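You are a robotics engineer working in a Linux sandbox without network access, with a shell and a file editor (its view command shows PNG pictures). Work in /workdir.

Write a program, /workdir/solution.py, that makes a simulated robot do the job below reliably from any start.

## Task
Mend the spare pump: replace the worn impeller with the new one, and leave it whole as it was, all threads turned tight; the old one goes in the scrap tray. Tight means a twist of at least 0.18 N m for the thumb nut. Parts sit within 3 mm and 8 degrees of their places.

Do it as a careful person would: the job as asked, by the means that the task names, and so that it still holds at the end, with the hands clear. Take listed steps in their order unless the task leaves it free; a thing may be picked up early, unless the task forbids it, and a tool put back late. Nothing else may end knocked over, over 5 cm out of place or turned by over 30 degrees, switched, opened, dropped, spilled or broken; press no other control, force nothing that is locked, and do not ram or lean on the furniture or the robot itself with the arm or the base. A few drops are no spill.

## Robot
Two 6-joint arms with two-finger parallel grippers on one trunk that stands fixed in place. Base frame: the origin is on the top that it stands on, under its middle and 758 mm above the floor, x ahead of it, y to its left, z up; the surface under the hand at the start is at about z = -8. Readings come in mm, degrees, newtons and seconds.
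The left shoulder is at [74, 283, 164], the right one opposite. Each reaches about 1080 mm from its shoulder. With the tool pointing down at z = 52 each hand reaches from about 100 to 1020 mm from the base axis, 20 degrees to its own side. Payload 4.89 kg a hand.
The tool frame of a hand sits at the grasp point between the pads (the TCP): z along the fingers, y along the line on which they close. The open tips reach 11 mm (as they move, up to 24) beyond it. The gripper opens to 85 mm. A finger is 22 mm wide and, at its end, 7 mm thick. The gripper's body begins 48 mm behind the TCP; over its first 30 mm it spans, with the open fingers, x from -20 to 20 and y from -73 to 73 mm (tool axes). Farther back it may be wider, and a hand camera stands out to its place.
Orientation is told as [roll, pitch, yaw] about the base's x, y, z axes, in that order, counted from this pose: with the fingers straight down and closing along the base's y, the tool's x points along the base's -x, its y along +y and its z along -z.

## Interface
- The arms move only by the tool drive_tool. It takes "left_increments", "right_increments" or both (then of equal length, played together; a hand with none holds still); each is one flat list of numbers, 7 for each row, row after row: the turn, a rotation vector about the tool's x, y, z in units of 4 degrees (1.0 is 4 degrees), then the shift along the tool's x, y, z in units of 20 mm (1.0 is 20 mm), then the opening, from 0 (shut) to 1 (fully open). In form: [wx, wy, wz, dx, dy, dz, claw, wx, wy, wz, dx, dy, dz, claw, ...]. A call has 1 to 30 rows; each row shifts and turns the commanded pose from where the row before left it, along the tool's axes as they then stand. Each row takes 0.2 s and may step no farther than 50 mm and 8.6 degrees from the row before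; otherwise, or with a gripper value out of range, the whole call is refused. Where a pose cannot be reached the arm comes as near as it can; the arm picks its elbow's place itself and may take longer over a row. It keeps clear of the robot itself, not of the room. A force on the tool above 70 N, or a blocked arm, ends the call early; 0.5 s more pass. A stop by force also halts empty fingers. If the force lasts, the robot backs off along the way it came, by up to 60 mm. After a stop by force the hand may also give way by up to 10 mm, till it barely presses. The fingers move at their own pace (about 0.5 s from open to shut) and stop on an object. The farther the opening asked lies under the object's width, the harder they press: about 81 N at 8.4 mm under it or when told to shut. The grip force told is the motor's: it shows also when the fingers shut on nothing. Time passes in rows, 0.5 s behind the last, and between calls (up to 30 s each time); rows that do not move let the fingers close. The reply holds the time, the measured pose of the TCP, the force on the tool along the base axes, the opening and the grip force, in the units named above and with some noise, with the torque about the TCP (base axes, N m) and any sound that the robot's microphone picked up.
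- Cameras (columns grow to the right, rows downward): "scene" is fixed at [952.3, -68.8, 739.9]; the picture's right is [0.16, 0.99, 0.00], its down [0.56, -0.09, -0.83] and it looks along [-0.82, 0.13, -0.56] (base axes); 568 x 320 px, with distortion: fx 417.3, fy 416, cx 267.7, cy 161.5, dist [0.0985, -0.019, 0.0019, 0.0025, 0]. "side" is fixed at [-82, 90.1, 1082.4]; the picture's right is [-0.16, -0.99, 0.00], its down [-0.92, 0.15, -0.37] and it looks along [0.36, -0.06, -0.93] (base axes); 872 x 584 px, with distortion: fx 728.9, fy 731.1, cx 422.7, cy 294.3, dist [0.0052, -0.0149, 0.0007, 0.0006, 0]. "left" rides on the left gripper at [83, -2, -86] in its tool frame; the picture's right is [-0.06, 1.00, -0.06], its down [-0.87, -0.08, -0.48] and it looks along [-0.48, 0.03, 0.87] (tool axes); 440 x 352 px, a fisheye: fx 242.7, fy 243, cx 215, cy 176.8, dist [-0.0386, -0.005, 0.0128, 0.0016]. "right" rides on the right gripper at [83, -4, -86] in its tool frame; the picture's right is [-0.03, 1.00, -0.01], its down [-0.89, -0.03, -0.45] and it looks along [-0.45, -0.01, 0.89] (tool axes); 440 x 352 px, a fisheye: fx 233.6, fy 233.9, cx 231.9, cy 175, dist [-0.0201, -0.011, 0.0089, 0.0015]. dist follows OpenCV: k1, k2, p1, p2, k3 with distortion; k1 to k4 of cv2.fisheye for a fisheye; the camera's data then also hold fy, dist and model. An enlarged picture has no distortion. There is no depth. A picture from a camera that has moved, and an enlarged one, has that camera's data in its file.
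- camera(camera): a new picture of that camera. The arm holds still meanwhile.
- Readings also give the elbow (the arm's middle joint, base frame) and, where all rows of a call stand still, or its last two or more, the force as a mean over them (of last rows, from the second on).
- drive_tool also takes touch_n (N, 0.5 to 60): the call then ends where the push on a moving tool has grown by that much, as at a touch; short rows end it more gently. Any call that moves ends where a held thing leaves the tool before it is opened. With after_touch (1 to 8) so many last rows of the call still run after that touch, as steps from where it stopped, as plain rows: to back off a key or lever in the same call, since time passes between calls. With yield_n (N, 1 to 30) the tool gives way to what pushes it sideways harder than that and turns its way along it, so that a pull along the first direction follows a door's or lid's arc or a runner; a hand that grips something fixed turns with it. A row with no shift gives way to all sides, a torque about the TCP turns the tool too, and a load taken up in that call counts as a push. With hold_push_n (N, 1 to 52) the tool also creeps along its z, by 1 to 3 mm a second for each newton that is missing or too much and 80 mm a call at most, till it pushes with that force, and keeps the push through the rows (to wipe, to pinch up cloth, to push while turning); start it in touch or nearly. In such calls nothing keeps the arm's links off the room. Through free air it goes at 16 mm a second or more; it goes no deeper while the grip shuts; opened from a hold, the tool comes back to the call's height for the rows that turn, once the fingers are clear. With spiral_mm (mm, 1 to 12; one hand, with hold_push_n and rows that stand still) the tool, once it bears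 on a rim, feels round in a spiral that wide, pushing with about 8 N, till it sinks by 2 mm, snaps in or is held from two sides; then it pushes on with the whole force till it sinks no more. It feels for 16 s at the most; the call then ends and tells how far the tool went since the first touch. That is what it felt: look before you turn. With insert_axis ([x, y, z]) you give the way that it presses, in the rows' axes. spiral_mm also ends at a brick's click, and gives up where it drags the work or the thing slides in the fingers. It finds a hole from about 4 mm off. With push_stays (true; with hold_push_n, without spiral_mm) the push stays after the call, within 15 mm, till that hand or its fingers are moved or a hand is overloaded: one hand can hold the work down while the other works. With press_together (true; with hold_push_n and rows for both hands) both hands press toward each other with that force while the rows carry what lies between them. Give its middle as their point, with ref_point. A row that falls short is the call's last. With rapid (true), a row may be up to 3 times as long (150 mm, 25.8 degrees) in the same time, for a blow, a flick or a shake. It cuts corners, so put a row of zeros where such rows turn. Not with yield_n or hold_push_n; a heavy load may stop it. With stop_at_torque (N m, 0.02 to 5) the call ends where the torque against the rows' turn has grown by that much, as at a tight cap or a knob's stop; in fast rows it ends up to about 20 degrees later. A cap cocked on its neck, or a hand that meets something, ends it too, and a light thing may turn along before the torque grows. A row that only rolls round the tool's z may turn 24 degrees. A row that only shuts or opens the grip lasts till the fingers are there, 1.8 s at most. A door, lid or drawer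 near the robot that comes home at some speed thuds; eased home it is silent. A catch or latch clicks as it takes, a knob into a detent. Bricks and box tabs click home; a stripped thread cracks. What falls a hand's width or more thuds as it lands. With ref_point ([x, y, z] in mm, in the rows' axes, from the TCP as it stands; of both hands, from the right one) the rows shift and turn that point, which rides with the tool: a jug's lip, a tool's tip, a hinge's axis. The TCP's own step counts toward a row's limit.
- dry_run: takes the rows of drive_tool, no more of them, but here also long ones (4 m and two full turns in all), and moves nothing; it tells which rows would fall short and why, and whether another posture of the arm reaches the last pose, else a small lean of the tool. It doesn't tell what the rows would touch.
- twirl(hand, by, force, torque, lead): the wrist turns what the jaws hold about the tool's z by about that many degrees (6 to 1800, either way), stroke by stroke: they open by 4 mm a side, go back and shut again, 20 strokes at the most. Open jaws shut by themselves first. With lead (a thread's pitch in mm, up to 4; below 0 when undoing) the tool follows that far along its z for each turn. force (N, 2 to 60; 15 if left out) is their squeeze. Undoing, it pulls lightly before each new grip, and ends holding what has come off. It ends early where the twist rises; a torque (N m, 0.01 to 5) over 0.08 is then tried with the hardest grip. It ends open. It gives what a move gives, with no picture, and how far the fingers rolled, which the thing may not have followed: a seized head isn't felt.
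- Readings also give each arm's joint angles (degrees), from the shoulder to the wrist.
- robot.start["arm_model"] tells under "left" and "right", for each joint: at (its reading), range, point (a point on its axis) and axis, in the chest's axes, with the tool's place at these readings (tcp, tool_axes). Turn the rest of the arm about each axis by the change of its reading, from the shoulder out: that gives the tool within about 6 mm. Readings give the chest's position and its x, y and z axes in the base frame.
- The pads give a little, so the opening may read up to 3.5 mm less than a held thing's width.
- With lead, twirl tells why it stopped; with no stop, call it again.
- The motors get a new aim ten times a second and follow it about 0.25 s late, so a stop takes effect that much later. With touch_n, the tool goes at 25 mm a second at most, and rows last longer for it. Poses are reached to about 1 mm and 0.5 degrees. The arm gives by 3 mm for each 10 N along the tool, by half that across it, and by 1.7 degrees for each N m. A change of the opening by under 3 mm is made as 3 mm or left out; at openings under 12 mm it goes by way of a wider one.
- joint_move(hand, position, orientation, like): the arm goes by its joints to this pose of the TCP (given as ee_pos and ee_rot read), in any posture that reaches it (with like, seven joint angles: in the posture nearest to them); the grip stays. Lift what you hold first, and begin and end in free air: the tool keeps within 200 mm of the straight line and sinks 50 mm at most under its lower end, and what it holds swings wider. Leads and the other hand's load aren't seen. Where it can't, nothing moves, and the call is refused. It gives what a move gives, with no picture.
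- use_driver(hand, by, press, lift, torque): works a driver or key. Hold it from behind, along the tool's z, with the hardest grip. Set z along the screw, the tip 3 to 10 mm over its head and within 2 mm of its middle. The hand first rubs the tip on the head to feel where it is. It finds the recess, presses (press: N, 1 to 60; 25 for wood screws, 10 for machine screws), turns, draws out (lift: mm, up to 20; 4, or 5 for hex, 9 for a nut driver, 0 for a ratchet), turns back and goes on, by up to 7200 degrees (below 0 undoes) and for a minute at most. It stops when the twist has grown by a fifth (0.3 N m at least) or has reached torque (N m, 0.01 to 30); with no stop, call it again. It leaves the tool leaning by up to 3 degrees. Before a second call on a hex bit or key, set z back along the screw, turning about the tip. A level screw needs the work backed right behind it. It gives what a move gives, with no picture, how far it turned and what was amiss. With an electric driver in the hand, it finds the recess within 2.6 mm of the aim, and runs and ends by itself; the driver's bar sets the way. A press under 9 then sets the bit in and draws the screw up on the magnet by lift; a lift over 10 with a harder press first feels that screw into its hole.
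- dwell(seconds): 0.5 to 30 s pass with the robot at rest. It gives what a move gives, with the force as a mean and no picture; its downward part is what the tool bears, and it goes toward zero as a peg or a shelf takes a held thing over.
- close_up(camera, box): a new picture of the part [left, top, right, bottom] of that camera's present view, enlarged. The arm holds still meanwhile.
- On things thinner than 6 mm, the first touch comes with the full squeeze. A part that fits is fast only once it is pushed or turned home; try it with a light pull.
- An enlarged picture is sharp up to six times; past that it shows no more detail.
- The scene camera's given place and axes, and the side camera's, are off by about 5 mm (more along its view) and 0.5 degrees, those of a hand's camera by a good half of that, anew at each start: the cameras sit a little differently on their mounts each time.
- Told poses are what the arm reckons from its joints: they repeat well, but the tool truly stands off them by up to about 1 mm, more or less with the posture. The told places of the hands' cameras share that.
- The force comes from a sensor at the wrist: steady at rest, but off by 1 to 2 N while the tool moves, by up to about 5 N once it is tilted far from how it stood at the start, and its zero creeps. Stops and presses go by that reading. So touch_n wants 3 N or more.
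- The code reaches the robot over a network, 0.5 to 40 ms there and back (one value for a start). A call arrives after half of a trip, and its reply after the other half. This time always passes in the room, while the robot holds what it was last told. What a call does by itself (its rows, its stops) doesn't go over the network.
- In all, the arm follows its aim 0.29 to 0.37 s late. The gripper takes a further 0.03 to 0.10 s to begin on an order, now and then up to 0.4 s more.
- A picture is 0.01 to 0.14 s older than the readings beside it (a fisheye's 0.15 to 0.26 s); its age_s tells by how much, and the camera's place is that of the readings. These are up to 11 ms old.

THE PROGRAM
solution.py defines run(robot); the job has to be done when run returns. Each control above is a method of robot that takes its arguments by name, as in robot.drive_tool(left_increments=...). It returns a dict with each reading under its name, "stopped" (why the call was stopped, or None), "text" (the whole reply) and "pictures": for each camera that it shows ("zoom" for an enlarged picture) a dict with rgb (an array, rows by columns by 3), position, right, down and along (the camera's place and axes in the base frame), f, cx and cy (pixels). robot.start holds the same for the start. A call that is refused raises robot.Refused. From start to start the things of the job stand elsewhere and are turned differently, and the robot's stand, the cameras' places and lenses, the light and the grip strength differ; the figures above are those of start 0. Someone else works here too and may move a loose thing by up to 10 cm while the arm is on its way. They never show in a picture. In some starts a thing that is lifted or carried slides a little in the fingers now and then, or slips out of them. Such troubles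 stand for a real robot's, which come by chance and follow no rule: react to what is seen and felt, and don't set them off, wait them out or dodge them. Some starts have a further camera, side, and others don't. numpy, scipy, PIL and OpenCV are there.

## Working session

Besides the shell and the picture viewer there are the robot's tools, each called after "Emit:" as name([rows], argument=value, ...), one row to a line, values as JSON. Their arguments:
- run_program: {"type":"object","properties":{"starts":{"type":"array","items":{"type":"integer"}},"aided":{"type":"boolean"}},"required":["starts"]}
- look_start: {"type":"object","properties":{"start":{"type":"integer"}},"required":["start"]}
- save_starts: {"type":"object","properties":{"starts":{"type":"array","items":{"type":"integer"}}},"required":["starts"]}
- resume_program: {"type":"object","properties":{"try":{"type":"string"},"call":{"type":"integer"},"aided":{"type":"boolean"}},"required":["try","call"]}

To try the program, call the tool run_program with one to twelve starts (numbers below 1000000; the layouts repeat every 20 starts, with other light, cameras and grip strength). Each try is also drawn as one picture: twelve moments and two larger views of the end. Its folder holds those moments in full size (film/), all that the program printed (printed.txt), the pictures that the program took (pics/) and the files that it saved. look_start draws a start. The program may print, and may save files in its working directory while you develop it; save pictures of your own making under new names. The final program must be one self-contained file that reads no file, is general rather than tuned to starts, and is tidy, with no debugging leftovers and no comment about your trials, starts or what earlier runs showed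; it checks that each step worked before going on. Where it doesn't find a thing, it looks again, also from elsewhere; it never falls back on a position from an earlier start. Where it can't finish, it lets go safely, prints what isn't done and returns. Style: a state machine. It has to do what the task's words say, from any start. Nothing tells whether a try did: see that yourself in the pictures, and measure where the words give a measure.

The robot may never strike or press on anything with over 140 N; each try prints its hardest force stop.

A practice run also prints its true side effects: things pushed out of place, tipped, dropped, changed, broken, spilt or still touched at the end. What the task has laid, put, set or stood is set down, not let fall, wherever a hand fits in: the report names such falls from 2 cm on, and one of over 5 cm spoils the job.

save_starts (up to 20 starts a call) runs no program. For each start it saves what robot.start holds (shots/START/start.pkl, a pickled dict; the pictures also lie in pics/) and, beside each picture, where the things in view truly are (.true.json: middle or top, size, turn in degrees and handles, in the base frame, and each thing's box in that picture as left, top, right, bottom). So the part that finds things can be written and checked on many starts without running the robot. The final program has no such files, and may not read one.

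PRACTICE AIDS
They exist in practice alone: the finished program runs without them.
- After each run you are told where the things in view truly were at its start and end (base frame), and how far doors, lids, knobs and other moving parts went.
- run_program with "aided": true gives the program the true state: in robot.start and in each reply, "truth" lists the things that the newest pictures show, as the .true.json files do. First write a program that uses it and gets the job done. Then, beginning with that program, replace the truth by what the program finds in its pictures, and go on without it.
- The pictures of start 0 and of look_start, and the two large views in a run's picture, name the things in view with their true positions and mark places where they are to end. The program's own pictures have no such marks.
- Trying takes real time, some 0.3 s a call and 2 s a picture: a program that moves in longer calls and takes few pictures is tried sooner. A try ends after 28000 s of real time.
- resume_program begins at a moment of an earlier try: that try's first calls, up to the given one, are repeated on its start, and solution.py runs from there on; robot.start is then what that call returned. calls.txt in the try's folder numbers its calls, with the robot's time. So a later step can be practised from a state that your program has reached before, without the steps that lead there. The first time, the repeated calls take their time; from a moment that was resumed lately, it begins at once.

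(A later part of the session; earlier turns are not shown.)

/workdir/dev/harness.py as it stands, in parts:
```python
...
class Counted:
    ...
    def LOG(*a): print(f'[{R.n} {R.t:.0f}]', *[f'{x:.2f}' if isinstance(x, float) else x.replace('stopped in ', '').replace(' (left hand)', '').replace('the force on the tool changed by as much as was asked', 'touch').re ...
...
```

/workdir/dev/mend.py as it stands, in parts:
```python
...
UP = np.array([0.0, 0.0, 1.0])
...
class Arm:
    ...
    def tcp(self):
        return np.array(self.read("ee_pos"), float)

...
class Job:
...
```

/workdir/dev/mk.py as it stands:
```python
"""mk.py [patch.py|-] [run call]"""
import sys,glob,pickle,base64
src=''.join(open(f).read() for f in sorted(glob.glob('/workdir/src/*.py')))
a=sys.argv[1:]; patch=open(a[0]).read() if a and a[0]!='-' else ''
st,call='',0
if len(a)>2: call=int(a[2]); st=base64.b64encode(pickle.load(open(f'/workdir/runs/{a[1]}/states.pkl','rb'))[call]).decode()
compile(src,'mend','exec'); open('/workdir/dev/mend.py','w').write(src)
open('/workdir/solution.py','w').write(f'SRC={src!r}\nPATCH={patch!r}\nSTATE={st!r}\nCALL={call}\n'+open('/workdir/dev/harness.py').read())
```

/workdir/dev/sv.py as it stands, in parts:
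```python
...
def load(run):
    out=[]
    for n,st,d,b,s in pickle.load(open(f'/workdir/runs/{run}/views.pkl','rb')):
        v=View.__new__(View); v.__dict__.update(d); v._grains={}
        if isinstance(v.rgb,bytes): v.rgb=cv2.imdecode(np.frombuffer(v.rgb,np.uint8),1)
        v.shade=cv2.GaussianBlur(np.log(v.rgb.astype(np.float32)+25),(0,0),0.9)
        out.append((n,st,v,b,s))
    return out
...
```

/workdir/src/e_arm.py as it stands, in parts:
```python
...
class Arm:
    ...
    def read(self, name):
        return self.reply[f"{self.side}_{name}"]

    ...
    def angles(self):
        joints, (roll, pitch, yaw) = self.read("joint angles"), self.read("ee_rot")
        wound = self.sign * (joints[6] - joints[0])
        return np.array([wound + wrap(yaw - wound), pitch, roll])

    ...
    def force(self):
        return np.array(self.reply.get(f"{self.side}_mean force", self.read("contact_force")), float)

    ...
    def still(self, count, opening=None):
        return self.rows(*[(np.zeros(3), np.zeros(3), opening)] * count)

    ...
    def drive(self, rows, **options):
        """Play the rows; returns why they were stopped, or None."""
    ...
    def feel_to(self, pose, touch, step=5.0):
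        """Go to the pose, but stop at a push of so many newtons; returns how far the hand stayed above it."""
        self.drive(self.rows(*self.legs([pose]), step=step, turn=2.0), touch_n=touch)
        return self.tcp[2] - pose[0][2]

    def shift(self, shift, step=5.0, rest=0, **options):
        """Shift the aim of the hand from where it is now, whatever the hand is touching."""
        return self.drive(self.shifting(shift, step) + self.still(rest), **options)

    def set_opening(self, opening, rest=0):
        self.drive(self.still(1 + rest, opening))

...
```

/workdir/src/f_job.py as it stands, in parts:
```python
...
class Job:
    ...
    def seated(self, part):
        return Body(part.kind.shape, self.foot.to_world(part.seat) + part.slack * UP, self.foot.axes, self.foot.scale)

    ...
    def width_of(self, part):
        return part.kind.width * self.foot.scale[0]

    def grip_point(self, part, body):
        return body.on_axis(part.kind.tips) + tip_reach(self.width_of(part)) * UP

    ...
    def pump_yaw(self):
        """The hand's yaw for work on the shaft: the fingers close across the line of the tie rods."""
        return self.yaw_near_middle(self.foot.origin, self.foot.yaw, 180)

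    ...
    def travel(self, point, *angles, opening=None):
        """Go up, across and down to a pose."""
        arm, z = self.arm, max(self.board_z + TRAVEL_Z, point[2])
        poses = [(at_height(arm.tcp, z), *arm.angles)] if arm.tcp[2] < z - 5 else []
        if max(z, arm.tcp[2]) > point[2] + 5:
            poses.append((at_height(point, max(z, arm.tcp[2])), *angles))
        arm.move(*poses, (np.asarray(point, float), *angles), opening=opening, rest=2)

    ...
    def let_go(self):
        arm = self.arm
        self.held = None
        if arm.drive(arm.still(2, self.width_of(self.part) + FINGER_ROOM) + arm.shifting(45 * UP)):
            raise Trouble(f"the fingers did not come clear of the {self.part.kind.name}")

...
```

Emit:
run_program(starts=[0,1,2,4,6], aided=true)

```text
start 0: the program ran to its end; ended at 1297 s after 556 calls; force stops 0; side effects: none; picture: runs/018_start0/film.png
truly, at the start (base frame, mm): spare pump foot middle [226.0, 86.0, 68.0], turned -146.0 degrees; impeller middle [204.0, -75.0, 13.0], turned 151.0 degrees; stage bowl middle [226.0, 86.0, 62.0], turned -146.0 degrees; stage bowl middle [226.0, 86.0, 91.0], turned -146.0 degrees; pump head middle [226.0, 86.0, 125.0], turned -146.0 degrees; thumb nut middle [265.0, 112.0, 135.0], turned 136.0 degrees; thumb nut middle [187.0, 60.0, 133.0], turned -44.0 degrees; scrap top [119.0, -225.0, 4.0], turned 80.0 degrees; spare pump leaflet middle [429.0, -286.0, 118.0], turned -107.0 degrees; grey primer tin middle [577.0, 124.0, 63.0], turned -66.0 degrees
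truly, at the end (base frame, mm): spare pump foot middle [224.0, 85.0, 68.0], turned -145.0 degrees; impeller middle [224.0, 85.0, 59.0], turned 156.0 degrees; stage bowl middle [225.0, 85.0, 62.0], turned 127.0 degrees; stage bowl middle [225.0, 85.0, 91.0], turned -167.0 degrees; pump head middle [224.0, 85.0, 126.0], turned -145.0 degrees; thumb nut middle [263.0, 112.0, 135.0], turned -70.0 degrees; thumb nut middle [186.0, 59.0, 132.0], turned 117.0 degrees; worn impeller middle [120.0, -228.0, 17.0], turned 90.0 degrees; scrap top [119.0, -227.0, 4.0], turned 80.0 degrees; pump parts board middle [241.0, 59.0, -4.0], turned -106.0 degrees
jammed: a thumb nut stops short of its seat
jammed: a thumb nut stops short of its seat
jammed: a thumb nut stops short of its seat
Not done
END ok 556

start 1: the program ran to its end; ended at 304 s after 122 calls; force stops 1, the hardest at 186 N; side effects: none; picture: runs/018_start1/film.png
truly, at the start (base frame, mm): spare pump foot middle [225.0, 33.0, 74.0], turned -84.0 degrees; impeller middle [237.0, 151.0, 19.0], turned -26.0 degrees; stage bowl middle [225.0, 33.0, 68.0], turned -84.0 degrees; stage bowl middle [225.0, 33.0, 97.0], turned -84.0 degrees; pump head middle [225.0, 32.0, 132.0], turned -84.0 degrees; thumb nut middle [219.0, 82.0, 141.0], turned -102.0 degrees; thumb nut middle [230.0, -17.0, 138.0], turned -84.0 degrees; scrap top [207.0, -237.0, 9.0], turned -8.0 degrees; spare pump leaflet middle [494.0, -213.0, 124.0], turned -92.0 degrees; sprats tin middle [510.0, 117.0, 47.0], turned -155.0 degrees; scrap tray middle [207.0, -237.0, 17.0], turned -8.0 degrees
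truly, at the end (base frame, mm): spare pump foot middle [316.0, 182.0, 74.0], turned -16.0 degrees; impeller middle [204.0, 122.0, 19.0], turned 19.0 degrees; stage bowl middle [316.0, 182.0, 68.0], turned -15.0 degrees; impeller middle [316.0, 182.0, 93.0], turned -15.0 degrees; stage bowl middle [262.0, -110.0, 22.0], turned -26.0 degrees; pump head middle [306.0, 272.0, 28.0], turned -10.0 degrees; thumb nut middle [343.0, 29.0, 14.0], turned -91.0 degrees; thumb nut middle [334.0, 98.0, 14.0], turned -91.0 degrees; scrap top [212.0, -239.0, 9.0], turned -9.0 degrees; pump parts board middle [266.0, 71.0, 1.0], turned -93.0 degrees; sprats tin middle [510.0, 117.0, 47.0], turned -155.0 degrees; spare pump leaflet middle [494.0, -213.0, 124.0], turned -92.0 degrees
lift_off: the impeller is stuck
set_aside: the left hand did not get to [315. 182. 102.]: it fell short
set_aside: the left hand did not get to [315. 182. 102.]: stopped in row 10 (left hand): the force on the tool passed its limit at 186 N (the readings are from after the stop); the commanded pose is now the measured one
Not done
END ok 122

start 2: the program ran to its end; ended at 405 s after 172 calls; force stops 2, the hardest at 154 N; side effects: none; picture: runs/018_start2/film.png
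truly, at the start (base frame, mm): spare pump foot middle [308.0, -80.0, 65.0], turned -85.0 degrees; impeller middle [290.0, 90.0, 13.0], turned 51.0 degrees; stage bowl middle [308.0, -80.0, 60.0], turned -85.0 degrees; stage bowl middle [308.0, -80.0, 86.0], turned -85.0 degrees; pump head middle [308.0, -80.0, 119.0], turned -85.0 degrees; thumb nut middle [303.0, -32.0, 128.0], turned -159.0 degrees; thumb nut middle [312.0, -128.0, 128.0], turned 89.0 degrees; scrap top [232.0, -271.0, 4.0], turned 85.0 degrees; spare pump leaflet middle [539.0, -194.0, 121.0], turned -92.0 degrees; preserve jar middle [601.0, 363.0, 106.0], turned -36.0 degrees
truly, at the end (base frame, mm): spare pump foot middle [378.0, 69.0, 65.0], turned -38.0 degrees; impeller middle [268.0, 98.0, 13.0], turned 78.0 degrees; stage bowl middle [212.0, 136.0, 16.0], turned -38.0 degrees; impeller middle [219.0, 50.0, 13.0], turned -48.0 degrees; stage bowl middle [360.0, -222.0, 16.0], turned -24.0 degrees; pump head middle [310.0, 219.0, 22.0], turned -14.0 degrees; thumb nut middle [210.0, -121.0, 8.0], turned -112.0 degrees; thumb nut middle [200.0, -51.0, 8.0], turned 148.0 degrees; worn impeller middle [234.0, -274.0, 17.0], turned -59.0 degrees; scrap top [234.0, -272.0, 4.0], turned 85.0 degrees; pump parts board middle [292.0, 32.0, -4.0], turned -91.0 degrees; spare pump leaflet middle [539.0, -194.0, 121.0], turned -92.0 degrees
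lift_off: the impeller is stuck
lift_off: the impeller is stuck
fetch: the left hand did not get to [290.  91.  88.]: stopped in row 18 (left hand): the force on the tool passed its limit at 141 N (the readings are from after the stop); the commanded pose is now the measured one
fetch: the left hand did not get to [290.  91.  88.]: stopped in row 7 (left hand): the force on the tool passed its limit at 154 N (the readings are from after the stop); the commanded pose is now the measured one
fetch: the left hand did not get to [290.  91.  88.]: it fell short
Not done
retreat: the left hand did not get to [290.   0. 410.]: it fell short
END ok 172

start 4: the program ran to its end; ended at 957 s after 437 calls; force stops 0; side effects: none; picture: runs/018_start4/film.png
truly, at the start (base frame, mm): spare pump foot middle [343.0, 52.0, 68.0], turned -101.0 degrees; impeller middle [272.0, 275.0, 19.0], turned -86.0 degrees; stage bowl middle [343.0, 52.0, 62.0], turned -101.0 degrees; stage bowl middle [343.0, 52.0, 88.0], turned -101.0 degrees; pump head middle [343.0, 52.0, 118.0], turned -101.0 degrees; thumb nut middle [352.0, 98.0, 126.0], turned -177.0 degrees; thumb nut middle [334.0, 7.0, 125.0], turned -101.0 degrees; scrap top [276.0, -163.0, 11.0], turned -179.0 degrees; spare pump leaflet middle [565.0, -152.0, 124.0], turned -97.0 degrees; scrap tray middle [276.0, -163.0, 19.0], turned -179.0 degrees
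truly, at the end (base frame, mm): spare pump foot middle [336.0, 57.0, 68.0], turned -100.0 degrees; impeller middle [336.0, 57.0, 59.0], turned -92.0 degrees; stage bowl middle [336.0, 57.0, 63.0], turned -6.0 degrees; stage bowl middle [336.0, 57.0, 88.0], turned -26.0 degrees; pump head middle [336.0, 56.0, 118.0], turned -100.0 degrees; thumb nut middle [344.0, 102.0, 126.0], turned -58.0 degrees; thumb nut middle [328.0, 11.0, 125.0], turned 94.0 degrees; worn impeller middle [277.0, -161.0, 23.0], turned -90.0 degrees; scrap top [277.0, -162.0, 11.0], turned -179.0 degrees; scrap tray middle [277.0, -162.0, 19.0], turned -179.0 degrees; pump parts board middle [327.0, 143.0, 3.0], turned -91.0 degrees
lift_off: the impeller is stuck
start_thread: the left hand did not get to [322. -26. 207.]: stopped in row 4 (left hand): the held thing left the tool; the commanded pose is now the measured one
END ok 437

start 6: the program ran to its end; ended at 359 s after 140 calls; force stops 0; side effects: wp worn was dropped, not set down; picture: runs/018_start6/film.png
truly, at the start (base frame, mm): spare pump foot middle [338.0, -107.0, 63.0], turned -91.0 degrees; stage bowl middle [337.0, -107.0, 58.0], turned -91.0 degrees; impeller middle [324.0, 16.0, 14.0], turned 22.0 degrees; stage bowl middle [337.0, -107.0, 83.0], turned -91.0 degrees; pump head middle [337.0, -107.0, 114.0], turned -91.0 degrees; thumb nut middle [338.0, -60.0, 122.0], turned 169.0 degrees; thumb nut middle [337.0, -154.0, 121.0], turned -91.0 degrees; scrap top [238.0, -366.0, 5.0], turned 76.0 degrees; spare pump leaflet middle [525.0, -296.0, 118.0], turned -95.0 degrees; putty carton middle [550.0, 30.0, 88.0], turned 12.0 degrees; scrap tray middle [238.0, -366.0, 13.0], turned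 76.0 degrees; pump parts board middle [295.0, -73.0, -2.0], turned -94.0 degrees
truly, at the end (base frame, mm): spare pump foot middle [335.0, -103.0, 63.0], turned -91.0 degrees; stage bowl middle [335.0, -104.0, 58.0], turned -90.0 degrees; impeller middle [324.0, 16.0, 14.0], turned 22.0 degrees; stage bowl middle [337.0, -247.0, 17.0], turned -57.0 degrees; pump head middle [328.0, 143.0, 23.0], turned -26.0 degrees; thumb nut middle [239.0, -98.0, 10.0], turned 170.0 degrees; thumb nut middle [238.0, -167.0, 10.0], turned -114.0 degrees; worn impeller middle [264.0, -421.0, 37.0], turned 16.0 degrees; scrap top [238.0, -366.0, 5.0], turned 76.0 degrees; scrap tray middle [238.0, -366.0, 13.0], turned 76.0 degrees; spare pump leaflet middle [525.0, -296.0, 118.0], turned -95.0 degrees; pump parts board middle [296.0, -73.0, -2.0], turned -94.0 degrees
lift_off: the impeller is stuck
discard: the left hand did not get to [ 267. -438.  235.]: it fell short
discard: the left hand did not get to [ 267. -438.  235.]: it fell short
Not done
retreat: the left hand did not get to [290.   0. 410.]: it fell short
END ok 140
```

```bash
cd /workdir && for s in 1 2 4 6; do echo "-- $s"; awk '/== lift_off impeller/{p=1} /== (choose|set_aside|discard)/{if(p)print; p=0} p' runs/018_start$s/log.txt | cut -c1-130 | grep -v "pump \|tint" | head -24; done; tail -22 runs/018_start6/log.txt | cut -c1-200
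```

```text
-- 1
[102 265] == lift_off impeller
[107 274]   grip [-0.03  0.37 -0.02] [-2.12  0.12  0.81] 0.45 30.60
[108 276]   STUCK -0.00 [-1.8  3.5  0.3] [0.04, 0.16, 0.15]
[110 279]   STUCK -0.00 [-3.9  5.3  1.2] [0.06, 0.01, -0.02]
[112 282]   STUCK 0.10 [-3.3  4.5  0.9] [0.02, 0.12, -0.05]
[114 286]   STUCK -0.00 [-2.7  4.   1.4] [0.01, 0.27, -0.04]
[116 289]   STUCK 0.10 [-4.2  5.3  0.8] [0.12, 0.12, -0.01]
[117 291] TROUBLE the impeller is stuck
[117 291] == recover impeller
[118 292] == set_aside impeller
-- 2
[90 236] == lift_off impeller
[95 246]   grip [0.18 0.02 0.3 ] [-0.3  -0.13  0.1 ] 0.65 66.50
[96 247]   STUCK -0.10 [-3.9  5.3 -0.5] [0.06, 0.07, 0.02]
[98 251]   STUCK 0.00 [-2.4  3.3 -0.2] [-0.01, 0.03, 0.01]
[100 254]   STUCK -0.20 [-5.   4.4 -0.2] [0.23, -0.04, 0.0]
[102 258]   STUCK 0.10 [-4.5  4.8  0.1] [0.01, -0.1, -0.01]
[104 261]   STUCK 0.00 [-4.7  4.6 -0.2] [0.14, 0.03, 0.0]
[105 263] TROUBLE the impeller is stuck
[105 263] == recover impeller
[106 264] == set_aside impeller
[126 310] == lift_off impeller
[131 322]   grip [-0.14  0.23  0.94] [ 2.83  0.32 -0.97] 0.65 67.20
[132 323]   STUCK 1.50 [-3.7  4.   0.3] [-0.07, 0.07, 0.02]
[134 326]   STUCK 1.70 [-2.9  5.7 -1.7] [0.09, 0.02, 0.01]
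[136 330]   STUCK 2.70 [-2.9  3.8 -1.9] [-0.03, 0.02, 0.0]
[138 333]   STUCK 3.10 [-2.9  1.1  0.4] [0.01, -0.01, 0.01]
[140 337]   STUCK 14.00 [-1.8  2.1 -1.1] [0.03, 0.13, 0.04]
[141 340] TROUBLE the impeller is stuck
[141 340] == recover impeller
[142 341] == set_aside impeller
-- 4
[100 282] == lift_off impeller
[105 292]   grip [0.01 0.32 0.04] [0.23 0.46 0.27] 0.53 39.80
[106 294]   STUCK 7.90 [-3.   1.4  6.4] [0.07, -0.08, -0.01]
[108 297]   STUCK 12.00 [-3.7  2.2  8.2] [0.17, 0.05, -0.01]
[110 301]   STUCK 15.80 [-6.6  2.7  6.9] [0.13, 0.17, -0.02]
[112 304]   STUCK 18.20 [-3.4  2.3  3.9] [0.15, 0.11, -0.02]
[114 308]   STUCK 20.60 [-5.1  2.8  3.8] [0.02, 0.18, -0.03]
[115 310] TROUBLE the impeller is stuck
[115 310] == recover impeller
[116 314] == set_aside impeller
[136 358] == lift_off impeller
[141 369]   grip [0.17 0.43 0.2 ] [-0.7  -0.16  0.23] 0.53 39.10
[142 372] == discard impeller
-- 6
[100 279] == lift_off impeller
[105 289]   grip [-0.03 -0.44  0.27] [-1.89  0.2   0.74] 0.73 52.40
[106 290]   STUCK -0.10 [-2.  4.  0.] [0.05, 0.12, 0.01]
[108 294]   STUCK -0.20 [-1.7  3.5  0.1] [-0.02, 0.09, -0.02]
[110 297]   STUCK -0.30 [-2.6  3.3 -0.7] [0.11, 0.12, 0.01]
[112 301]   STUCK -0.40 [-0.3  2.   0. ] [-0.33, -0.14, -0.01]
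[114 304]   STUCK 3.31 [-2.7  4.3  4.1] [0.04, 0.14, -0.01]
[115 307] TROUBLE the impeller is stuck
[115 307] == recover impeller
[116 308] == set_aside impeller
[121 318] == choose impeller
[121 318] == fetch impeller
[123 322]   recognise 0.76 [228.15 -17.     2.12] [ 0.5   0.22 -0.17] 6.15
[126 328]   grip [-0.45 -0.3  -0.2 ] [0.12 0.04 0.32] -0.77 44.80
[126 328] == discard impeller
[127 332]       ! {'left hand out of reach, approached as far as the arm can': 'row 17 (row 17: joint 3 at its end (1 is at the shoulder); short by 15.0 mm and 1.0 degrees)'}
[127 332] TROUBLE the left hand did not get to [ 267. -438.  235.]: it fell short
[127 332] == recover impeller
[128 333] == set_aside impeller
[130 338]   in hand 0.59 [-0.44 -0.19  0.13] 0.17 1.14 slid 0.65 [-1.08 -0.1   1.78] 1.29 w -0.77
[132 342]   put [227.62 -16.8    2.29] [ 0.35 -0.64 -0.31]
[133 344] == choose impeller
[133 344] == fetch impeller
[135 348]   recognise 0.76 [228.14 -17.06   2.06] [ 0.17  0.38 -0.22] 40.15
[138 353]   grip [ 0.46 -0.34 -0.75] [0.29 0.19 0.62] -0.07 56.50
[138 353] == discard impeller
[139 358]       ! {'left hand out of reach, approached as far as the arm can': 'row 17 (row 17: joint 3 at its end (1 is at the shoulder); short by 18.0 mm and 1.0 degrees)'}
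[139 358] TROUBLE the left hand did not get to [ 267. -438.  235.]: it fell short
[139 358] == give_up impeller
[139 358] == retreat impeller
[140 359]       ! {'left hand out of reach, approached as far as the arm can': 'row 1 (row 1: joint 3 at its end (1 is at the shoulder); short by 30.0 mm and 0.0 degrees)', 'heard': 'thud'}
[140 359] TROUBLE the left hand did not get to [290.   0. 410.]: it fell short
```

```bash
cd /workdir && awk '/== fetch impeller/{p=1} p' runs/018_start4/log.txt | cut -c1-165 | grep -v "choose\|  grip" | sed 's/^\[[0-9 ]*\]  */ /'
```

```text
 == fetch impeller
 recognise 0.83 [272.54 275.67   7.05] [ 0.19 -0.06 -0.03] 33.51
 == fit_on impeller
 pump 0 0.79 [-0.09  0.06 -0.23] 0.09
 in hand 0.75 [-0.76 -0.36 -0.02] 0.29 -1.56 slid 0.71 [-1.16 -0.35  1.61] 2.68 w -0.57
 lowered None 0.09 [-3.7  3.1 15.8] [0.11, -0.02, -0.07]
 pressed 0.09 [-4.34  4.06 19.3 ] [0.0, 0.22, -0.06]
 == fetch stage bowl
 recognise 0.92 [397.05 235.79   7.16] [-0.27 -0.27  0.07] -0.00
 == fit_on stage bowl
 pump 1 0.76 [-0.07 -0.32 -0.17] -0.03
 in hand 0.83 [0.33 0.55 0.16] 0.14 -0.00 slid 0.84 [0.25 0.55 0.25] 0.18 w -0.32
 lowered row 16: touch 0.12 [-0.5  1.1  0.9] [-0.1, -0.05, -0.01]
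 pressed 0.02 [-4.24  4.14 17.44] [-0.22, -0.21, 0.02]
 == fetch impeller
 recognise 0.06 [251.07 139.34   7.11] [ -1.79 -13.74   0.03] 44.79
 search [252.86 153.08   7.09] [[496.0, -159.0], [407.0, -169.0], [294.0, 224.0], [352.0, 168.0], [244.0, 59.0], [368.0, -212.0], [372.0, -71.0], [349.0, 
 recognise 0.87 [293.38 228.47   7.14] [-0.62  4.47  0.06] 29.01
 recognise 0.81 [293.7  228.71   7.04] [ 0.32  0.23 -0.04] 29.15
 == fit_on impeller
 pump 2 0.81 [-0.06 -0.26 -0.07] -0.03
 in hand 0.72 [-0.04  0.39  0.02] 0.21 -1.21 slid 0.78 [-0.51  0.42  0.88] 0.60 w -0.17
 lowered None -0.02 [-3.7  3.2 15.7] [0.08, -0.06, 0.0]
 pressed -0.02 [-4.5   3.83 19.52] [0.1, 0.0, 0.0]
 == fetch stage bowl
 recognise 0.92 [393.53 -97.53   7.25] [ 0.23 -0.23  0.17] -0.00
 == fit_on stage bowl
 pump 3 0.80 [-0.1  -0.42 -0.11] 0.02
 in hand 0.84 [0.08 0.24 0.25] 0.11 0.00 slid 0.85 [-0.04  0.22  0.38] 0.06 w -0.32
 lowered row 9: touch -0.34 [0.2 0.1 0. ] [-0.05, 0.05, 0.01]
 pressed -0.44 [-3.9   3.62 17.99] [0.02, 0.24, 0.0]
 == fetch pump head
 recognise 0.93 [353.64 372.76   7.2 ] [ 0.56 -0.1   0.11] 17.39
 == fit_on pump head
 pump 4 0.76 [-0.33 -0.43 -0.03] -0.44
 in hand 0.90 [0.46 0.15 0.21] 0.23 0.02 slid 0.94 [0.15 0.03 0.77] 0.46 w 0.14
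 lowered row 5: touch -0.11 [-0.4  0.4 -2. ] [-0.08, -0.07, 0.01]
 pressed -0.21 [-3.71  1.72 15.64] [-0.02, 0.12, 0.01]
 == fetch thumb nut
 recognise 0.85 [352.65 172.62   7.21] [ 0.48 -0.02  0.12] -0.00
 == start_thread thumb nut
 !! row 4: the held thing left the tool
 TROUBLE the left hand did not get to [322. -26. 207.]: row 4: the held thing left the tool
 == recover thumb nut
 == find_lost thumb nut
 pump 5 0.86 [ 0.65  0.79 -0.1 ] -0.00
 pump 5 0.81 [-0.31 -0.39 -0.34] 0.04
 on pump 0.09 [-0.18 -0.1  -0.01] -0.00
 askew 0.33 [ 2.39 -3.39  9.78] 6.37
 search [353.61 172.54   7.09] [[403.0, -212.0], [387.0, 166.0], [388.0, 13.0], [488.0, -19.0], [457.0, -265.0], [471.0, -149.0]]
 recognise 0.75 [386.98 169.02   7.09] [-0.02  3.02  0.01] -0.00
 == fetch thumb nut
 recognise 0.64 [388.26 171.     6.86] [ 1.28  1.99 -0.23] 0.00
 == start_thread thumb nut
 pump 5 0.81 [ 0.3   0.36 -0.03] -0.16
 in hand 0.53 [-0.46  1.02  0.11] 0.20 0.00 slid 0.79 [-3.63  1.32  4.19] 1.47 w 0.15
 SLID
 nut touch 5.92
 first None 5.81
 pull -0.06 8.91
 !! row 4: it sank and bears again, or is held from two sides
 ! {'the left tool went since the first touch': [-0.5, -0.1, -3.0]}
 SPIRAL row 4: it sank and bears again, or is held from two sides 3.45
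 first None 1.92
 pull 5.36 2.11
 == run_down thumb nut
 slack 7.20
 reckoned 0.94
 slack 1.60
 reckoned 0.38
 slack 0.70
 reckoned 0.30
 slack 0.40
 == fetch thumb nut
 recognise 0.84 [243.89  63.95   7.19] [0.74 1.55 0.1 ] -0.00
 == start_thread thumb nut
 pump 6 0.72 [-0.61  0.48  0.01] 0.76
 pump 6 0.67 [ 0.18 -0.3   0.1 ] 0.15
 in hand 0.86 [-0.    0.26 -0.04] 0.10 0.00 slid 0.86 [-1.55  0.11  1.38] 1.99 w -0.55
 nut touch 9.11
 first None 7.11
 pull 7.18 7.11
 == run_down thumb nut
 slack 6.87
 STOPPED row 12: torque 1.92
 reckoned 1.92
 slack 2.87
 STOPPED row 4: torque 1.89
 reckoned 1.89
 slack 1.77
 STOPPED row 4: torque 1.54
 reckoned 1.54
 slack 1.97
 == jammed thumb nut
 == tighten thumb nut
 pump 7 0.87 [-0.05  0.32  0.1 ] 0.20
 bears -2.80 0.00
 wring -7 None twist 0.12 pump -0.26 0.67 [-0.08 -0.09] [ 0.1  0.2 -1.2]
 wring -7 None twist 0.05 pump 0.00 0.70 [-0.24  0.22] [-0.4 -0.2 -0.3]
 wring -7 None twist 0.14 pump -0.01 0.69 [-0.25  0.14] [-0.2  0.7 -0.4]
 wring -7 None twist 0.13 pump -0.08 0.69 [-0.23  0.44] [0.1 0.1 0.3]
 wring -7 None twist 0.15 pump -0.41 0.67 [0.03 0.21] [ 0.7 -0.1 -0.2]
 wring -7 None twist 0.11 pump 0.24 0.69 [-0.1   0.21] [-0.1  1.  -0.3]
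 wring -7 None twist 0.15 pump 0.04 0.72 [-0.16  0.45] [-0.6  0.9 -1. ]
 wring -7 None twist 0.13 pump -0.00 0.70 [-0.26  0.51] [-0.4 -0.2 -0.4]
 wring -7 None twist 0.18 pump -0.01 0.71 [-0.22  0.37] [-0.7 -0.4 -0.4]
 wring -7 None twist 0.18 pump 0.02 0.70 [-0.2   0.52] [-0.9  0.4 -1. ]
 wring -7 None twist 0.16 pump 0.22 0.69 [-0.29  0.26] [-0.4  1.7  0.3]
 wring -7 None twist 0.17 pump -0.25 0.74 [-0.16  0.51] [-1.5  0.4  1.5]
 wring -7 None twist 0.16 pump 0.01 0.75 [0.04 0.34] [-1.   0.  -0.4]
 wring -7 None twist 0.16 pump 0.11 0.82 [0.15 0.3 ] [-0.3  0.  -1.3]
 wring -7 None twist 0.21 pump 0.24 0.84 [0.   0.48] [-0.1  0.  -0.8]
 wring -7 None twist 0.25 pump 0.08 0.81 [-0.18  0.54] [-1.5  1.3  0.8]
 wring -7 None twist 0.20 pump -0.05 0.78 [-0.28  0.54] [-0.5  0.1 -0.5]
 wring -7 None twist 0.29 pump 0.03 0.78 [-0.2   0.58] [-1.3  0.6  0.2]
 wring -7 None twist 0.29 pump -0.29 0.81 [-0.25  0.61] [-0.8 -0.3  0. ]
 turned -134.40 True
 == tighten thumb nut
 pump 7 0.75 [ 0.48  0.24 -0.1 ] 0.24
 bears -1.00 0.01
 wring -7 None twist 0.30 pump -1.36 0.66 [-0.31  0.14] [0.1 1.2 0.2]
 wring -7 None twist 0.27 pump -0.12 0.68 [-0.41 -0.02] [-1.2  0.2 -0.3]
 wring -7 None twist 0.08 pump 0.38 0.71 [-0.47 -0.14] [ 3.1 -0.7 -0.9]
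 wring -7 None twist 0.17 pump 0.14 0.71 [-0.51  0.14] [ 3.  -1.6 -0.3]
 wring -7 None twist 0.48 pump 0.05 0.74 [-0.55  0.14] [-0.5  0.1  1.2]
 turned -34.40 True
 == verify thumb nut
 pump 7 0.73 [-0.67  0.27  0.02] 0.77
 pump 7 0.78 [-0.18 -0.11 -0.21] -0.00
 slack 0.50
 slack 1.17
 == retreat thumb nut
```

```bash
cd /workdir && python3 - <<'E'
import pickle
T=pickle.load(open('runs/018_start4/truth.pkl','rb'))
last=None
for k,v in T.items():
    n=[(t['centre'],t['tilt']) for t in v if 'nut' in t['name'] and t['tilt']>5]
    if n and n!=last and (last is None or k>400): print(k,n)
    last=n or last
E
cat > dev/p_stuck.py <<'E'
def lift_off(self):
    arm,part=self.arm,self.part; body=self.seated(part); w=self.width_of(part)
    def truth():
        T=arm.robot.camera(camera='scene')['truth']
        return [(t['name'][-4:],t['centre'][2],t['yaw']) for t in T if ('foot' in t['name'] or 'imp' in t['name']) and t['centre'][2]>40]
    point=self.grip_point(part,body)
    for turn,sq in ((30,4),(30,12),(0,4),(0,12)):
        yaw=self.pump_yaw()+turn
        self.travel(point+50*UP,yaw,opening=w+13)
        arm.feel_to((point,yaw),touch=8); arm.set_opening(w-sq,rest=2)
        LOG('grip',turn,sq,arm.width,arm.read('grasp_force'),arm.force,arm.read('torque'),truth()); z=arm.tcp[2]
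        for k in range(5):
            arm.shift(2.5*UP,rest=2); LOG('   ',arm.tcp-point,arm.angles[1:],arm.force,arm.read('torque'))
        LOG(truth())
        arm.shift(-12.5*UP,step=2.5,rest=2); LOG('  back',arm.tcp-point,arm.force,arm.read('torque'))
        self.let_go()
Job.lift_off=lift_off
E
python3 dev/mk.py dev/p_stuck.py 018_start1 102
```

```text
237 [([387.0, 169.0, 14.0], 180)]
414 [([328.0, 11.0, 125.0], 179)]
```

Emit:
resume_program(try="018_start1", call=102, aided=true)

```text
start 1: the program ran to its end; ended at 334 s after 48 calls; force stops 0; side effects: none; picture: runs/019_start1/film.png
truly, at the start (base frame, mm): spare pump foot middle [225.0, 33.0, 74.0], turned -84.0 degrees; impeller middle [237.0, 151.0, 19.0], turned -26.0 degrees; stage bowl middle [225.0, 33.0, 68.0], turned -84.0 degrees; stage bowl middle [225.0, 33.0, 97.0], turned -84.0 degrees; pump head middle [225.0, 32.0, 132.0], turned -84.0 degrees; thumb nut middle [219.0, 82.0, 141.0], turned -102.0 degrees; thumb nut middle [230.0, -17.0, 138.0], turned -84.0 degrees; scrap top [207.0, -237.0, 9.0], turned -8.0 degrees; spare pump leaflet middle [494.0, -213.0, 124.0], turned -92.0 degrees; sprats tin middle [510.0, 117.0, 47.0], turned -155.0 degrees; scrap tray middle [207.0, -237.0, 17.0], turned -8.0 degrees
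truly, at the end (base frame, mm): spare pump foot middle [225.0, 34.0, 74.0], turned -84.0 degrees; impeller middle [237.0, 151.0, 19.0], turned -26.0 degrees; stage bowl middle [225.0, 34.0, 68.0], turned -84.0 degrees; impeller middle [225.0, 34.0, 93.0], turned -84.0 degrees; stage bowl middle [256.0, -107.0, 22.0], turned -26.0 degrees; pump head middle [295.0, 272.0, 28.0], turned -4.0 degrees; thumb nut middle [335.0, 33.0, 14.0], turned -91.0 degrees; thumb nut middle [325.0, 102.0, 14.0], turned -90.0 degrees; scrap top [207.0, -237.0, 9.0], turned -8.0 degrees; pump parts board middle [257.0, 73.0, 1.0], turned -92.0 degrees; scrap tray middle [207.0, -237.0, 17.0], turned -8.0 degrees; sprats tin middle [510.0, 117.0, 47.0], turned -155.0 degrees; spare pump leaflet middle [494.0, -213.0, 124.0], turned -92.0 degrees
END ok 150
```

```bash
cd /workdir && cat > dev/lg.sh <<'E'
#!/bin/bash
# lg.sh [dir]  newest log, compact
d=${1:-$(ls -d /workdir/runs/*/ | tail -1)}
sed 's/^\[[0-9 ]*\]  \+/ /; s/  */ /g; s/\[ /[/g' $d/log.txt | cut -c1-170
E
chmod +x dev/lg.sh; dev/lg.sh
```

```text
[102 0] == lift_off impeller
[106 273] grip 30 4 17.70 17.90 [-0.18 0.62 0.62] [-0.08, 0.03, 0.01] [('foot', 74.0, -84.0), ('ller', 93.0, -84.0)]
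 [-0.23 -0.13 0.88] [-0.2 0.1] [0.55 -0.22 -5.41] [-0.12, 0.06, -0.09]
 [-0.23 -0.13 0.88] [-0.2 0.1] [1.44 -1.35 -14.1 ] [-0.05, -0.08, -0.1]
 [-0.43 0.17 0.88] [-0.2 0.1] [0.71 -0.45 -21.63] [-0.1, -0.05, 0.02]
 [-0.23 -0.23 2.98] [0. 0.] [-0.05 0.66 -25.25] [-0.09, 0.02, 0.01]
 [-0.53 -0.03 5.48] [0. 0.] [-0.08 0.67 -25.65] [-0.12, 0.01, 0.0]
[112 279] [('foot', 79.0, -84.0), ('ller', 98.0, -84.0)]
 back [-0.73 -0.43 1.18] [-3.31 4.71 -4.26] [-0.11, 0.28, 0.03]
[118 290] grip 30 12 17.70 33.30 [-0.04 -0.08 0.78] [-0.01, 0.14, 0.08] [('foot', 74.0, -84.0), ('ller', 93.0, -84.0)]
 [0.07 -0.93 -0.62] [0.3 -0.3] [0.96 -0.91 -5.14] [-0.14, 0.26, 0.06]
 [0.07 -0.83 -0.52] [0.3 -0.3] [1.97 -2.09 -14.18] [-0.24, 0.05, -0.08]
 [-0.63 -0.33 -0.72] [0.3 -0.4] [0.89 -0.79 -21.21] [-0.04, 0.09, 0.03]
 [-0.73 -0.23 1.58] [0.4 -0.4] [-0.03 0.3 -25.28] [-0.07, 0.02, 0.01]
 [-0.73 -0.03 11.48] [0.4 -0.3] [-0.04 0.52 -25.6 ] [-0.02, 0.1, 0.0]
[124 296] [('foot', 86.0, -84.0), ('ller', 105.0, -84.0)]
 back [-0.03 -0.53 -0.32] [0.27 0.29 -25.15] [-0.08, 0.08, 0.02]
[130 307] grip 0 4 20.10 18.00 [-2.58 0.13 0.8 ] [-0.04, 0.0, 0.03] [('foot', 74.0, -84.0)]
 [-0.03 -0.63 -0.32] [0.2 -0.2] [-2.71 -1.12 -4.55] [-0.09, 0.02, 0.02]
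 [-0.03 -0.63 -0.32] [0.2 -0.2] [-1.16 -3.07 -12.6 ] [-0.11, -0.01, 0.01]
 [0.17 0.47 -0.02] [0.3 -0.3] [-0.18 -1.85 -21.04] [-0.04, 0.06, 0.01]
 [0.47 0.27 2.08] [0.2 -0.2] [0.08 0.26 -25.48] [-0.05, -0.01, 0.0]
 [0.07 -0.43 12.38] [0.2 -0.2] [-0.08 0.54 -25.48] [-0.06, 0.01, -0.01]
[136 313] [('foot', 86.0, -84.0)]
 back [0.57 0.27 0.08] [-0.08 0.74 -23.5 ] [-0.12, 0.0, 0.0]
[142 323] grip 0 12 20.10 37.70 [1.02 0.54 0.86] [0.0, -0.02, -0.01] [('foot', 74.0, -84.0)]
 [0.27 0.27 -0.12] [-0.1 0.1] [5. -1.01 -5.27] [-0.07, -0.05, 0.08]
 [0.17 0.37 -0.12] [-0.1 0.2] [6.11 -2.86 -13.19] [-0.12, -0.12, 0.02]
 [-0.63 1.37 0.18] [0. 0.] [2.87 -2.81 -17.73] [-0.23, -0.12, 0.01]
 [-0.43 0.87 1.88] [0. -0.1] [0.1 0.39 -25.35] [-0.12, -0.01, 0.0]
 [-0.53 1.07 4.28] [-0.1 0. ] [0.36 0.56 -25.52] [-0.1, 0.07, 0.0]
[148 329] [('foot', 78.0, -84.0)]
 back [-0.03 0.97 -0.02] [-3.27 4.12 -4.17] [0.04, -0.16, 0.0]
```

```bash
cd /workdir && cat > dev/p_stuck.py <<'E'
def lift_off(self):
    arm,part=self.arm,self.part; body=self.seated(part); w=self.width_of(part)
    def truth():
        T=arm.robot.camera(camera='left')['truth']
        return [(t['name'][-4:],t['centre'][2],t['yaw']) for t in T if ('foot' in t['name'] or 'imp' in t['name']) and t['centre'][2]>40]
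    point=self.grip_point(part,body)
    yaw=self.pump_yaw()+30
    self.travel(point+50*UP,yaw,opening=w+13)
    arm.feel_to((point,yaw),touch=8); arm.set_opening(w-9,rest=2)
    def pull():
        arm.shift((19+arm.force[2])*.3*UP,rest=2)
    def rep(t): LOG(t,arm.reply['stopped'],arm.tcp-point,arm.force,arm.read('torque'),arm.read('grasp_force'),truth())
    pull(); rep('pull')
    o=arm.opening/85
    for ax,amp in ((2,8),(2,8),(0,2),(0,2),(1,2),(1,2)):
        def r(a): v=[0]*6+[o]; v[ax]=a/4; return [v]
        arm.drive(r(amp)+(r(-amp)*2+r(0)+r(amp)*2+r(0))*4+r(-amp)+arm.still(2)); rep(f'ax{ax}'); pull()
    arm.shift(-6*UP); self.let_go()
Job.lift_off=lift_off
E
python3 dev/mk.py dev/p_stuck.py 018_start1 102; python3 - <<'E'
import pickle,numpy as np
np.set_printoptions(precision=1,suppress=True,linewidth=200)
d=pickle.load(open('/workdir/shots/0/start.pkl','rb'))
m=d['arm_model']['right']
for k,v in m.items(): print(k,np.round(v,2).tolist())
E
```

```text
at [23.82, 1.68, 0.0, 81.66, 83.37, 89.87, 23.94]
range [[-170.0, 170.0], [-95.0, 112.0], [0.0, 0.0], [2.0, 164.0], [-66.0, 273.0], [-170.0, 170.0], [-175.0, 175.0]]
point [[60.0, -420.0, 0.0], [4.3, -293.8, 0.0], [4.3, -293.8, 0.0], [68.5, -408.6, 424.9], [424.7, -251.4, 470.4], [373.5, -135.2, 470.4], [464.9, -94.6, 370.4]]
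axis [[0.0, 0.0, 1.0], [-0.4, 0.91, 0.0], [0.0, 0.0, 0.0], [-0.4, 0.91, 0.0], [0.4, -0.91, 0.0], [-0.91, -0.4, -0.0], [-0.0, 0.0, -1.0]]Traceback (most recent call last):
  File "<stdin>", line 5, in <module>
    return _wrapfunc(a, 'round', decimals=decimals, out=out)
    return _wrapit(obj, method, *args, **kwds)
    result = getattr(arr, method)(*args, **kwds)
numpy._core._exceptions._UFuncOutputCastingError: Cannot cast ufunc 'multiply' output from dtype('float64') to dtype('bool') with casting rule 'same_kind'
```

Emit:
resume_program(try="018_start1", call=102, aided=true)

```text
start 1: the program ran to its end; ended at 323 s after 25 calls; force stops 0; side effects: none; picture: runs/020_start1/film.png
truly, at the start (base frame, mm): spare pump foot middle [225.0, 33.0, 74.0], turned -84.0 degrees; impeller middle [237.0, 151.0, 19.0], turned -26.0 degrees; stage bowl middle [225.0, 33.0, 68.0], turned -84.0 degrees; stage bowl middle [225.0, 33.0, 97.0], turned -84.0 degrees; pump head middle [225.0, 32.0, 132.0], turned -84.0 degrees; thumb nut middle [219.0, 82.0, 141.0], turned -102.0 degrees; thumb nut middle [230.0, -17.0, 138.0], turned -84.0 degrees; scrap top [207.0, -237.0, 9.0], turned -8.0 degrees; spare pump leaflet middle [494.0, -213.0, 124.0], turned -92.0 degrees; sprats tin middle [510.0, 117.0, 47.0], turned -155.0 degrees; scrap tray middle [207.0, -237.0, 17.0], turned -8.0 degrees
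truly, at the end (base frame, mm): spare pump foot middle [225.0, 33.0, 74.0], turned -84.0 degrees; impeller middle [237.0, 151.0, 19.0], turned -26.0 degrees; stage bowl middle [225.0, 33.0, 68.0], turned -84.0 degrees; impeller middle [224.0, 32.0, 121.0], turned -84.0 degrees; stage bowl middle [256.0, -107.0, 22.0], turned -26.0 degrees; pump head middle [295.0, 272.0, 28.0], turned -4.0 degrees; thumb nut middle [335.0, 33.0, 14.0], turned -91.0 degrees; thumb nut middle [325.0, 102.0, 14.0], turned -90.0 degrees; worn impeller middle [224.0, 33.0, 65.0], turned -84.0 degrees; scrap top [207.0, -237.0, 9.0], turned -8.0 degrees; pump parts board middle [257.0, 73.0, 1.0], turned -92.0 degrees; scrap tray middle [207.0, -237.0, 17.0], turned -8.0 degrees; sprats tin middle [510.0, 117.0, 47.0], turned -155.0 degrees; spare pump leaflet middle [494.0, -213.0, 124.0], turned -92.0 degrees
END ok 127
```

```bash
cd /workdir && dev/lg.sh; python3 - <<'E'
import json,glob,numpy as np
for s in range(20):
    th={}
    for f in sorted(glob.glob(f'shots/{s}/pics/*.true.json')):
        for t in json.load(open(f))['things']: th[t['name']]=t
    g=lambda n:(lambda t:'%4d %4d %4d'%(*t.get('centre',t.get('top'))[:2],t['yaw']))(th[n]) if n in th else ' '*14
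    print('%2d'%s,'pump',g('spare pump foot'),'| board',g('pump parts board'),'| tray',g('scrap')[:9],'| leaf',g('spare pump leaflet'),'|',[(int(t['centre'][0]),int(t['centre'][1]),int(t['foot_top_z'][1])) for n,t in th.items() if not any(k in n for k in('pump','scrap','bowl','nut','impeller'))])
E
```

```text
[102 0] == lift_off impeller
[107 274] pull None [-0.33 -0.13 -0.22] [2.59 -3.09 -15.67] [-0.18, -0.14, -0.09] 26.10 [('foot', 74.0, -84.0), ('ller', 93.0, -84.0)]
[109 280] ax2 None [-0.53 -0.23 5.78] [-0.3 0.63 0.03] [-0.08, -0.09, -0.13] 26.40 [('foot', 74.0, -84.0), ('ller', 99.0, -84.0)]
[112 288] ax2 None [-0.63 -0.33 11.48] [0.36 0.06 -0.29] [0.0, 0.08, 0.0] 26.40 [('foot', 74.0, -84.0), ('ller', 105.0, -84.0)]
[115 296] ax0 None [0.17 -0.13 17.28] [-0.95 0.62 -0.34] [-0.01, 0.01, 0.0] 26.20 [('foot', 74.0, -84.0), ('ller', 110.0, -84.0), ('ller', 65.0, -84.0)]
[118 303] ax0 None [-0.23 -0.33 23.38] [0.08 0.54 -0.24] [-0.08, 0.02, 0.0] 25.90 [('foot', 74.0, -84.0), ('ller', 116.0, -84.0), ('ller', 65.0, -84.0)]
[121 311] ax1 None [-0.13 -0.23 27.88] [1.42 0.41 -1.44] [0.0, 0.01, 0.01] 26.70 [('foot', 74.0, -84.0), ('ller', 121.0, -84.0), ('ller', 65.0, -84.0)]
[124 318] ax1 None [-0.23 -0.43 33.68] [0.12 0.37 -0.15] [-0.08, 0.03, 0.0] 26.60 [('foot', 74.0, -84.0), ('ller', 127.0, -84.0), ('ller', 65.0, -84.0)]
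 0 pump  226   86 -146 | board                | tray  119 -225 | leaf  429 -286 -107 | [(577, 124, 135)]
 1 pump  225   33  -84 | board                | tray  207 -237 | leaf  494 -213  -92 | [(510, 117, 97)]
 2 pump  308  -80  -85 | board                | tray  232 -271 | leaf  539 -194  -92 | [(601, 363, 220)]
 3 pump  240   15  -80 | board                | tray  189 -234 | leaf  487 -199  -92 | [(562, 510, 211)]
 4 pump  343   52 -101 | board                | tray  276 -163 | leaf  565 -152  -97 | []
 5 pump  352   74  -72 | board  314   -7  -81 | tray  255  -72 | leaf  607 -220  -80 | [(567, 266, 92)]
 6 pump  338 -107  -91 | board  295  -73  -94 | tray  238 -366 | leaf  525 -296  -95 | [(550, 30, 181)]
 7 pump  276 -142  -95 | board  260  -21  -93 | tray  203 -313 | leaf  512 -241  -97 | []
 8 pump  347   30 -111 | board                | tray  330 -297 | leaf  582 -168  -84 | [(587, 298, 107), (493, 497, 224)]
 9 pump  319  -28  -78 | board  318   49  -86 | tray  288 -260 | leaf  618 -238  -85 | []
10 pump  211  -24 -145 | board                | tray  149 -280 | leaf  434 -240  -91 | [(516, 235, 87)]
11 pump  275  -21  -65 | board  260   55  -97 | tray  182 -237 | leaf  489 -270 -101 | [(494, 50, 224), (538, 186, 186)]
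12 pump  318  -51  -49 | board  295   -9  -82 | tray  285 -285 | leaf  599 -285  -79 | [(532, 69, 92), (526, 378, 220)]
13 pump  239 -162  -78 | board                | tray  229 -333 | leaf  495 -224  -80 | []
14 pump  319  118  -97 | board  294  -21  -80 | tray  293 -306 | leaf  566 -205  -86 | [(485, 433, 92)]
15 pump  256 -156  -85 | board  305  -48  -99 | tray  198 -342 | leaf  497 -331 -101 | [(625, -6, 204)]
16 pump  381 -134  -92 | board  308    1  -80 | tray  318 -283 | leaf  591 -199  -83 | []
17 pump  316   -8  -61 | board  288   38  -81 | tray  294 -268 | leaf  569 -102  -77 | [(498, 186, 112)]
18 pump  278   82  -76 | board                | tray  267 -152 | leaf  585 -143  -84 | []
19 pump  322 -109  -78 | board                | tray  283 -289 | leaf  541 -234  -85 | [(543, 106, 221), (316, -500, 183)]
```

```bash
cd /workdir && grep -h "  grip" runs/018_start1/log.txt | cut -c1-90 | head -3; cat > dev/p_stuck.py <<'E'
def lift_off(self):
    arm,part=self.arm,self.part; body=self.seated(part); w=self.width_of(part)
    def truth():
        T=arm.robot.camera(camera='left')['truth']
        return [(t['name'][-4:],t['centre'][2],t['yaw']) for t in T if ('foot' in t['name'] or t['name']=='impeller') and t['centre'][2]>40]
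    point=self.grip_point(part,body)
    yaw=self.pump_yaw()+30
    self.travel(point+50*UP,yaw,opening=w+13)
    arm.feel_to((point,yaw),touch=8); arm.set_opening(0,rest=2)
    def rep(t): LOG(t,arm.reply['stopped'],(arm.tcp-point)[2],arm.yaw-yaw,arm.force,arm.twist,arm.read('grasp_force'),truth())
    def wig(amp,dz,n):
        return [[0,0,a*amp/4,0,0,-dz/20,0] for a in (1,-1,-1,1)*n]
    arm.shift(8*UP,step=1,touch_n=14); rep('plain')
    for amp,dz in ((4,.5),(4,1),(6,1)):
        arm.drive(wig(amp,dz,2),touch_n=14); rep(f'{amp} {dz}')
    arm.shift(-8*UP,step=1,touch_n=45); rep('plain down')
    arm.drive(wig(4,-1,5),touch_n=25); rep('down')
    arm.shift(8*UP,step=1,touch_n=14); rep('plain')
    for k in range(4):
        arm.drive(wig(5,1,6),touch_n=14); rep('up')
        if (arm.tcp-point)[2]>40: break
    for k in range(3):
        st=arm.drive(wig(5,-1,6),touch_n=25); rep('down')
        if (arm.tcp-point)[2]<1: break
    self.let_go()
Job.lift_off=lift_off
E
python3 dev/mk.py dev/p_stuck.py 018_start1 102
```

```text
[27 58]   grip [-0.01  0.08  0.47] [-0.19  0.44  1.17] -0.45 30.80
[52 132]   grip [-0.17 -0.02 -0.16] [-0.63 -0.44  0.99] -0.75 37.00
[85 229]   grip [0.36 0.3  0.26] [0.12 0.24 0.84] 0.38 32.20
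```

Emit:
resume_program(try="018_start1", call=102, aided=true)

```text
start 1: the program ran to its end; ended at 318 s after 28 calls; force stops 0; side effects: none; picture: runs/021_start1/film.png
truly, at the start (base frame, mm): spare pump foot middle [225.0, 33.0, 74.0], turned -84.0 degrees; impeller middle [237.0, 151.0, 19.0], turned -26.0 degrees; stage bowl middle [225.0, 33.0, 68.0], turned -84.0 degrees; stage bowl middle [225.0, 33.0, 97.0], turned -84.0 degrees; pump head middle [225.0, 32.0, 132.0], turned -84.0 degrees; thumb nut middle [219.0, 82.0, 141.0], turned -102.0 degrees; thumb nut middle [230.0, -17.0, 138.0], turned -84.0 degrees; scrap top [207.0, -237.0, 9.0], turned -8.0 degrees; spare pump leaflet middle [494.0, -213.0, 124.0], turned -92.0 degrees; sprats tin middle [510.0, 117.0, 47.0], turned -155.0 degrees; scrap tray middle [207.0, -237.0, 17.0], turned -8.0 degrees
truly, at the end (base frame, mm): spare pump foot middle [225.0, 33.0, 74.0], turned -84.0 degrees; impeller middle [237.0, 151.0, 19.0], turned -26.0 degrees; stage bowl middle [225.0, 33.0, 68.0], turned -84.0 degrees; impeller middle [225.0, 32.0, 93.0], turned -81.0 degrees; stage bowl middle [256.0, -108.0, 22.0], turned -26.0 degrees; pump head middle [295.0, 272.0, 28.0], turned -4.0 degrees; thumb nut middle [335.0, 33.0, 14.0], turned -91.0 degrees; thumb nut middle [325.0, 102.0, 14.0], turned -90.0 degrees; scrap top [207.0, -237.0, 9.0], turned -8.0 degrees; pump parts board middle [257.0, 73.0, 1.0], turned -92.0 degrees; scrap tray middle [207.0, -237.0, 17.0], turned -8.0 degrees; sprats tin middle [510.0, 117.0, 47.0], turned -155.0 degrees; spare pump leaflet middle [494.0, -213.0, 124.0], turned -92.0 degrees
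END ok 130
```

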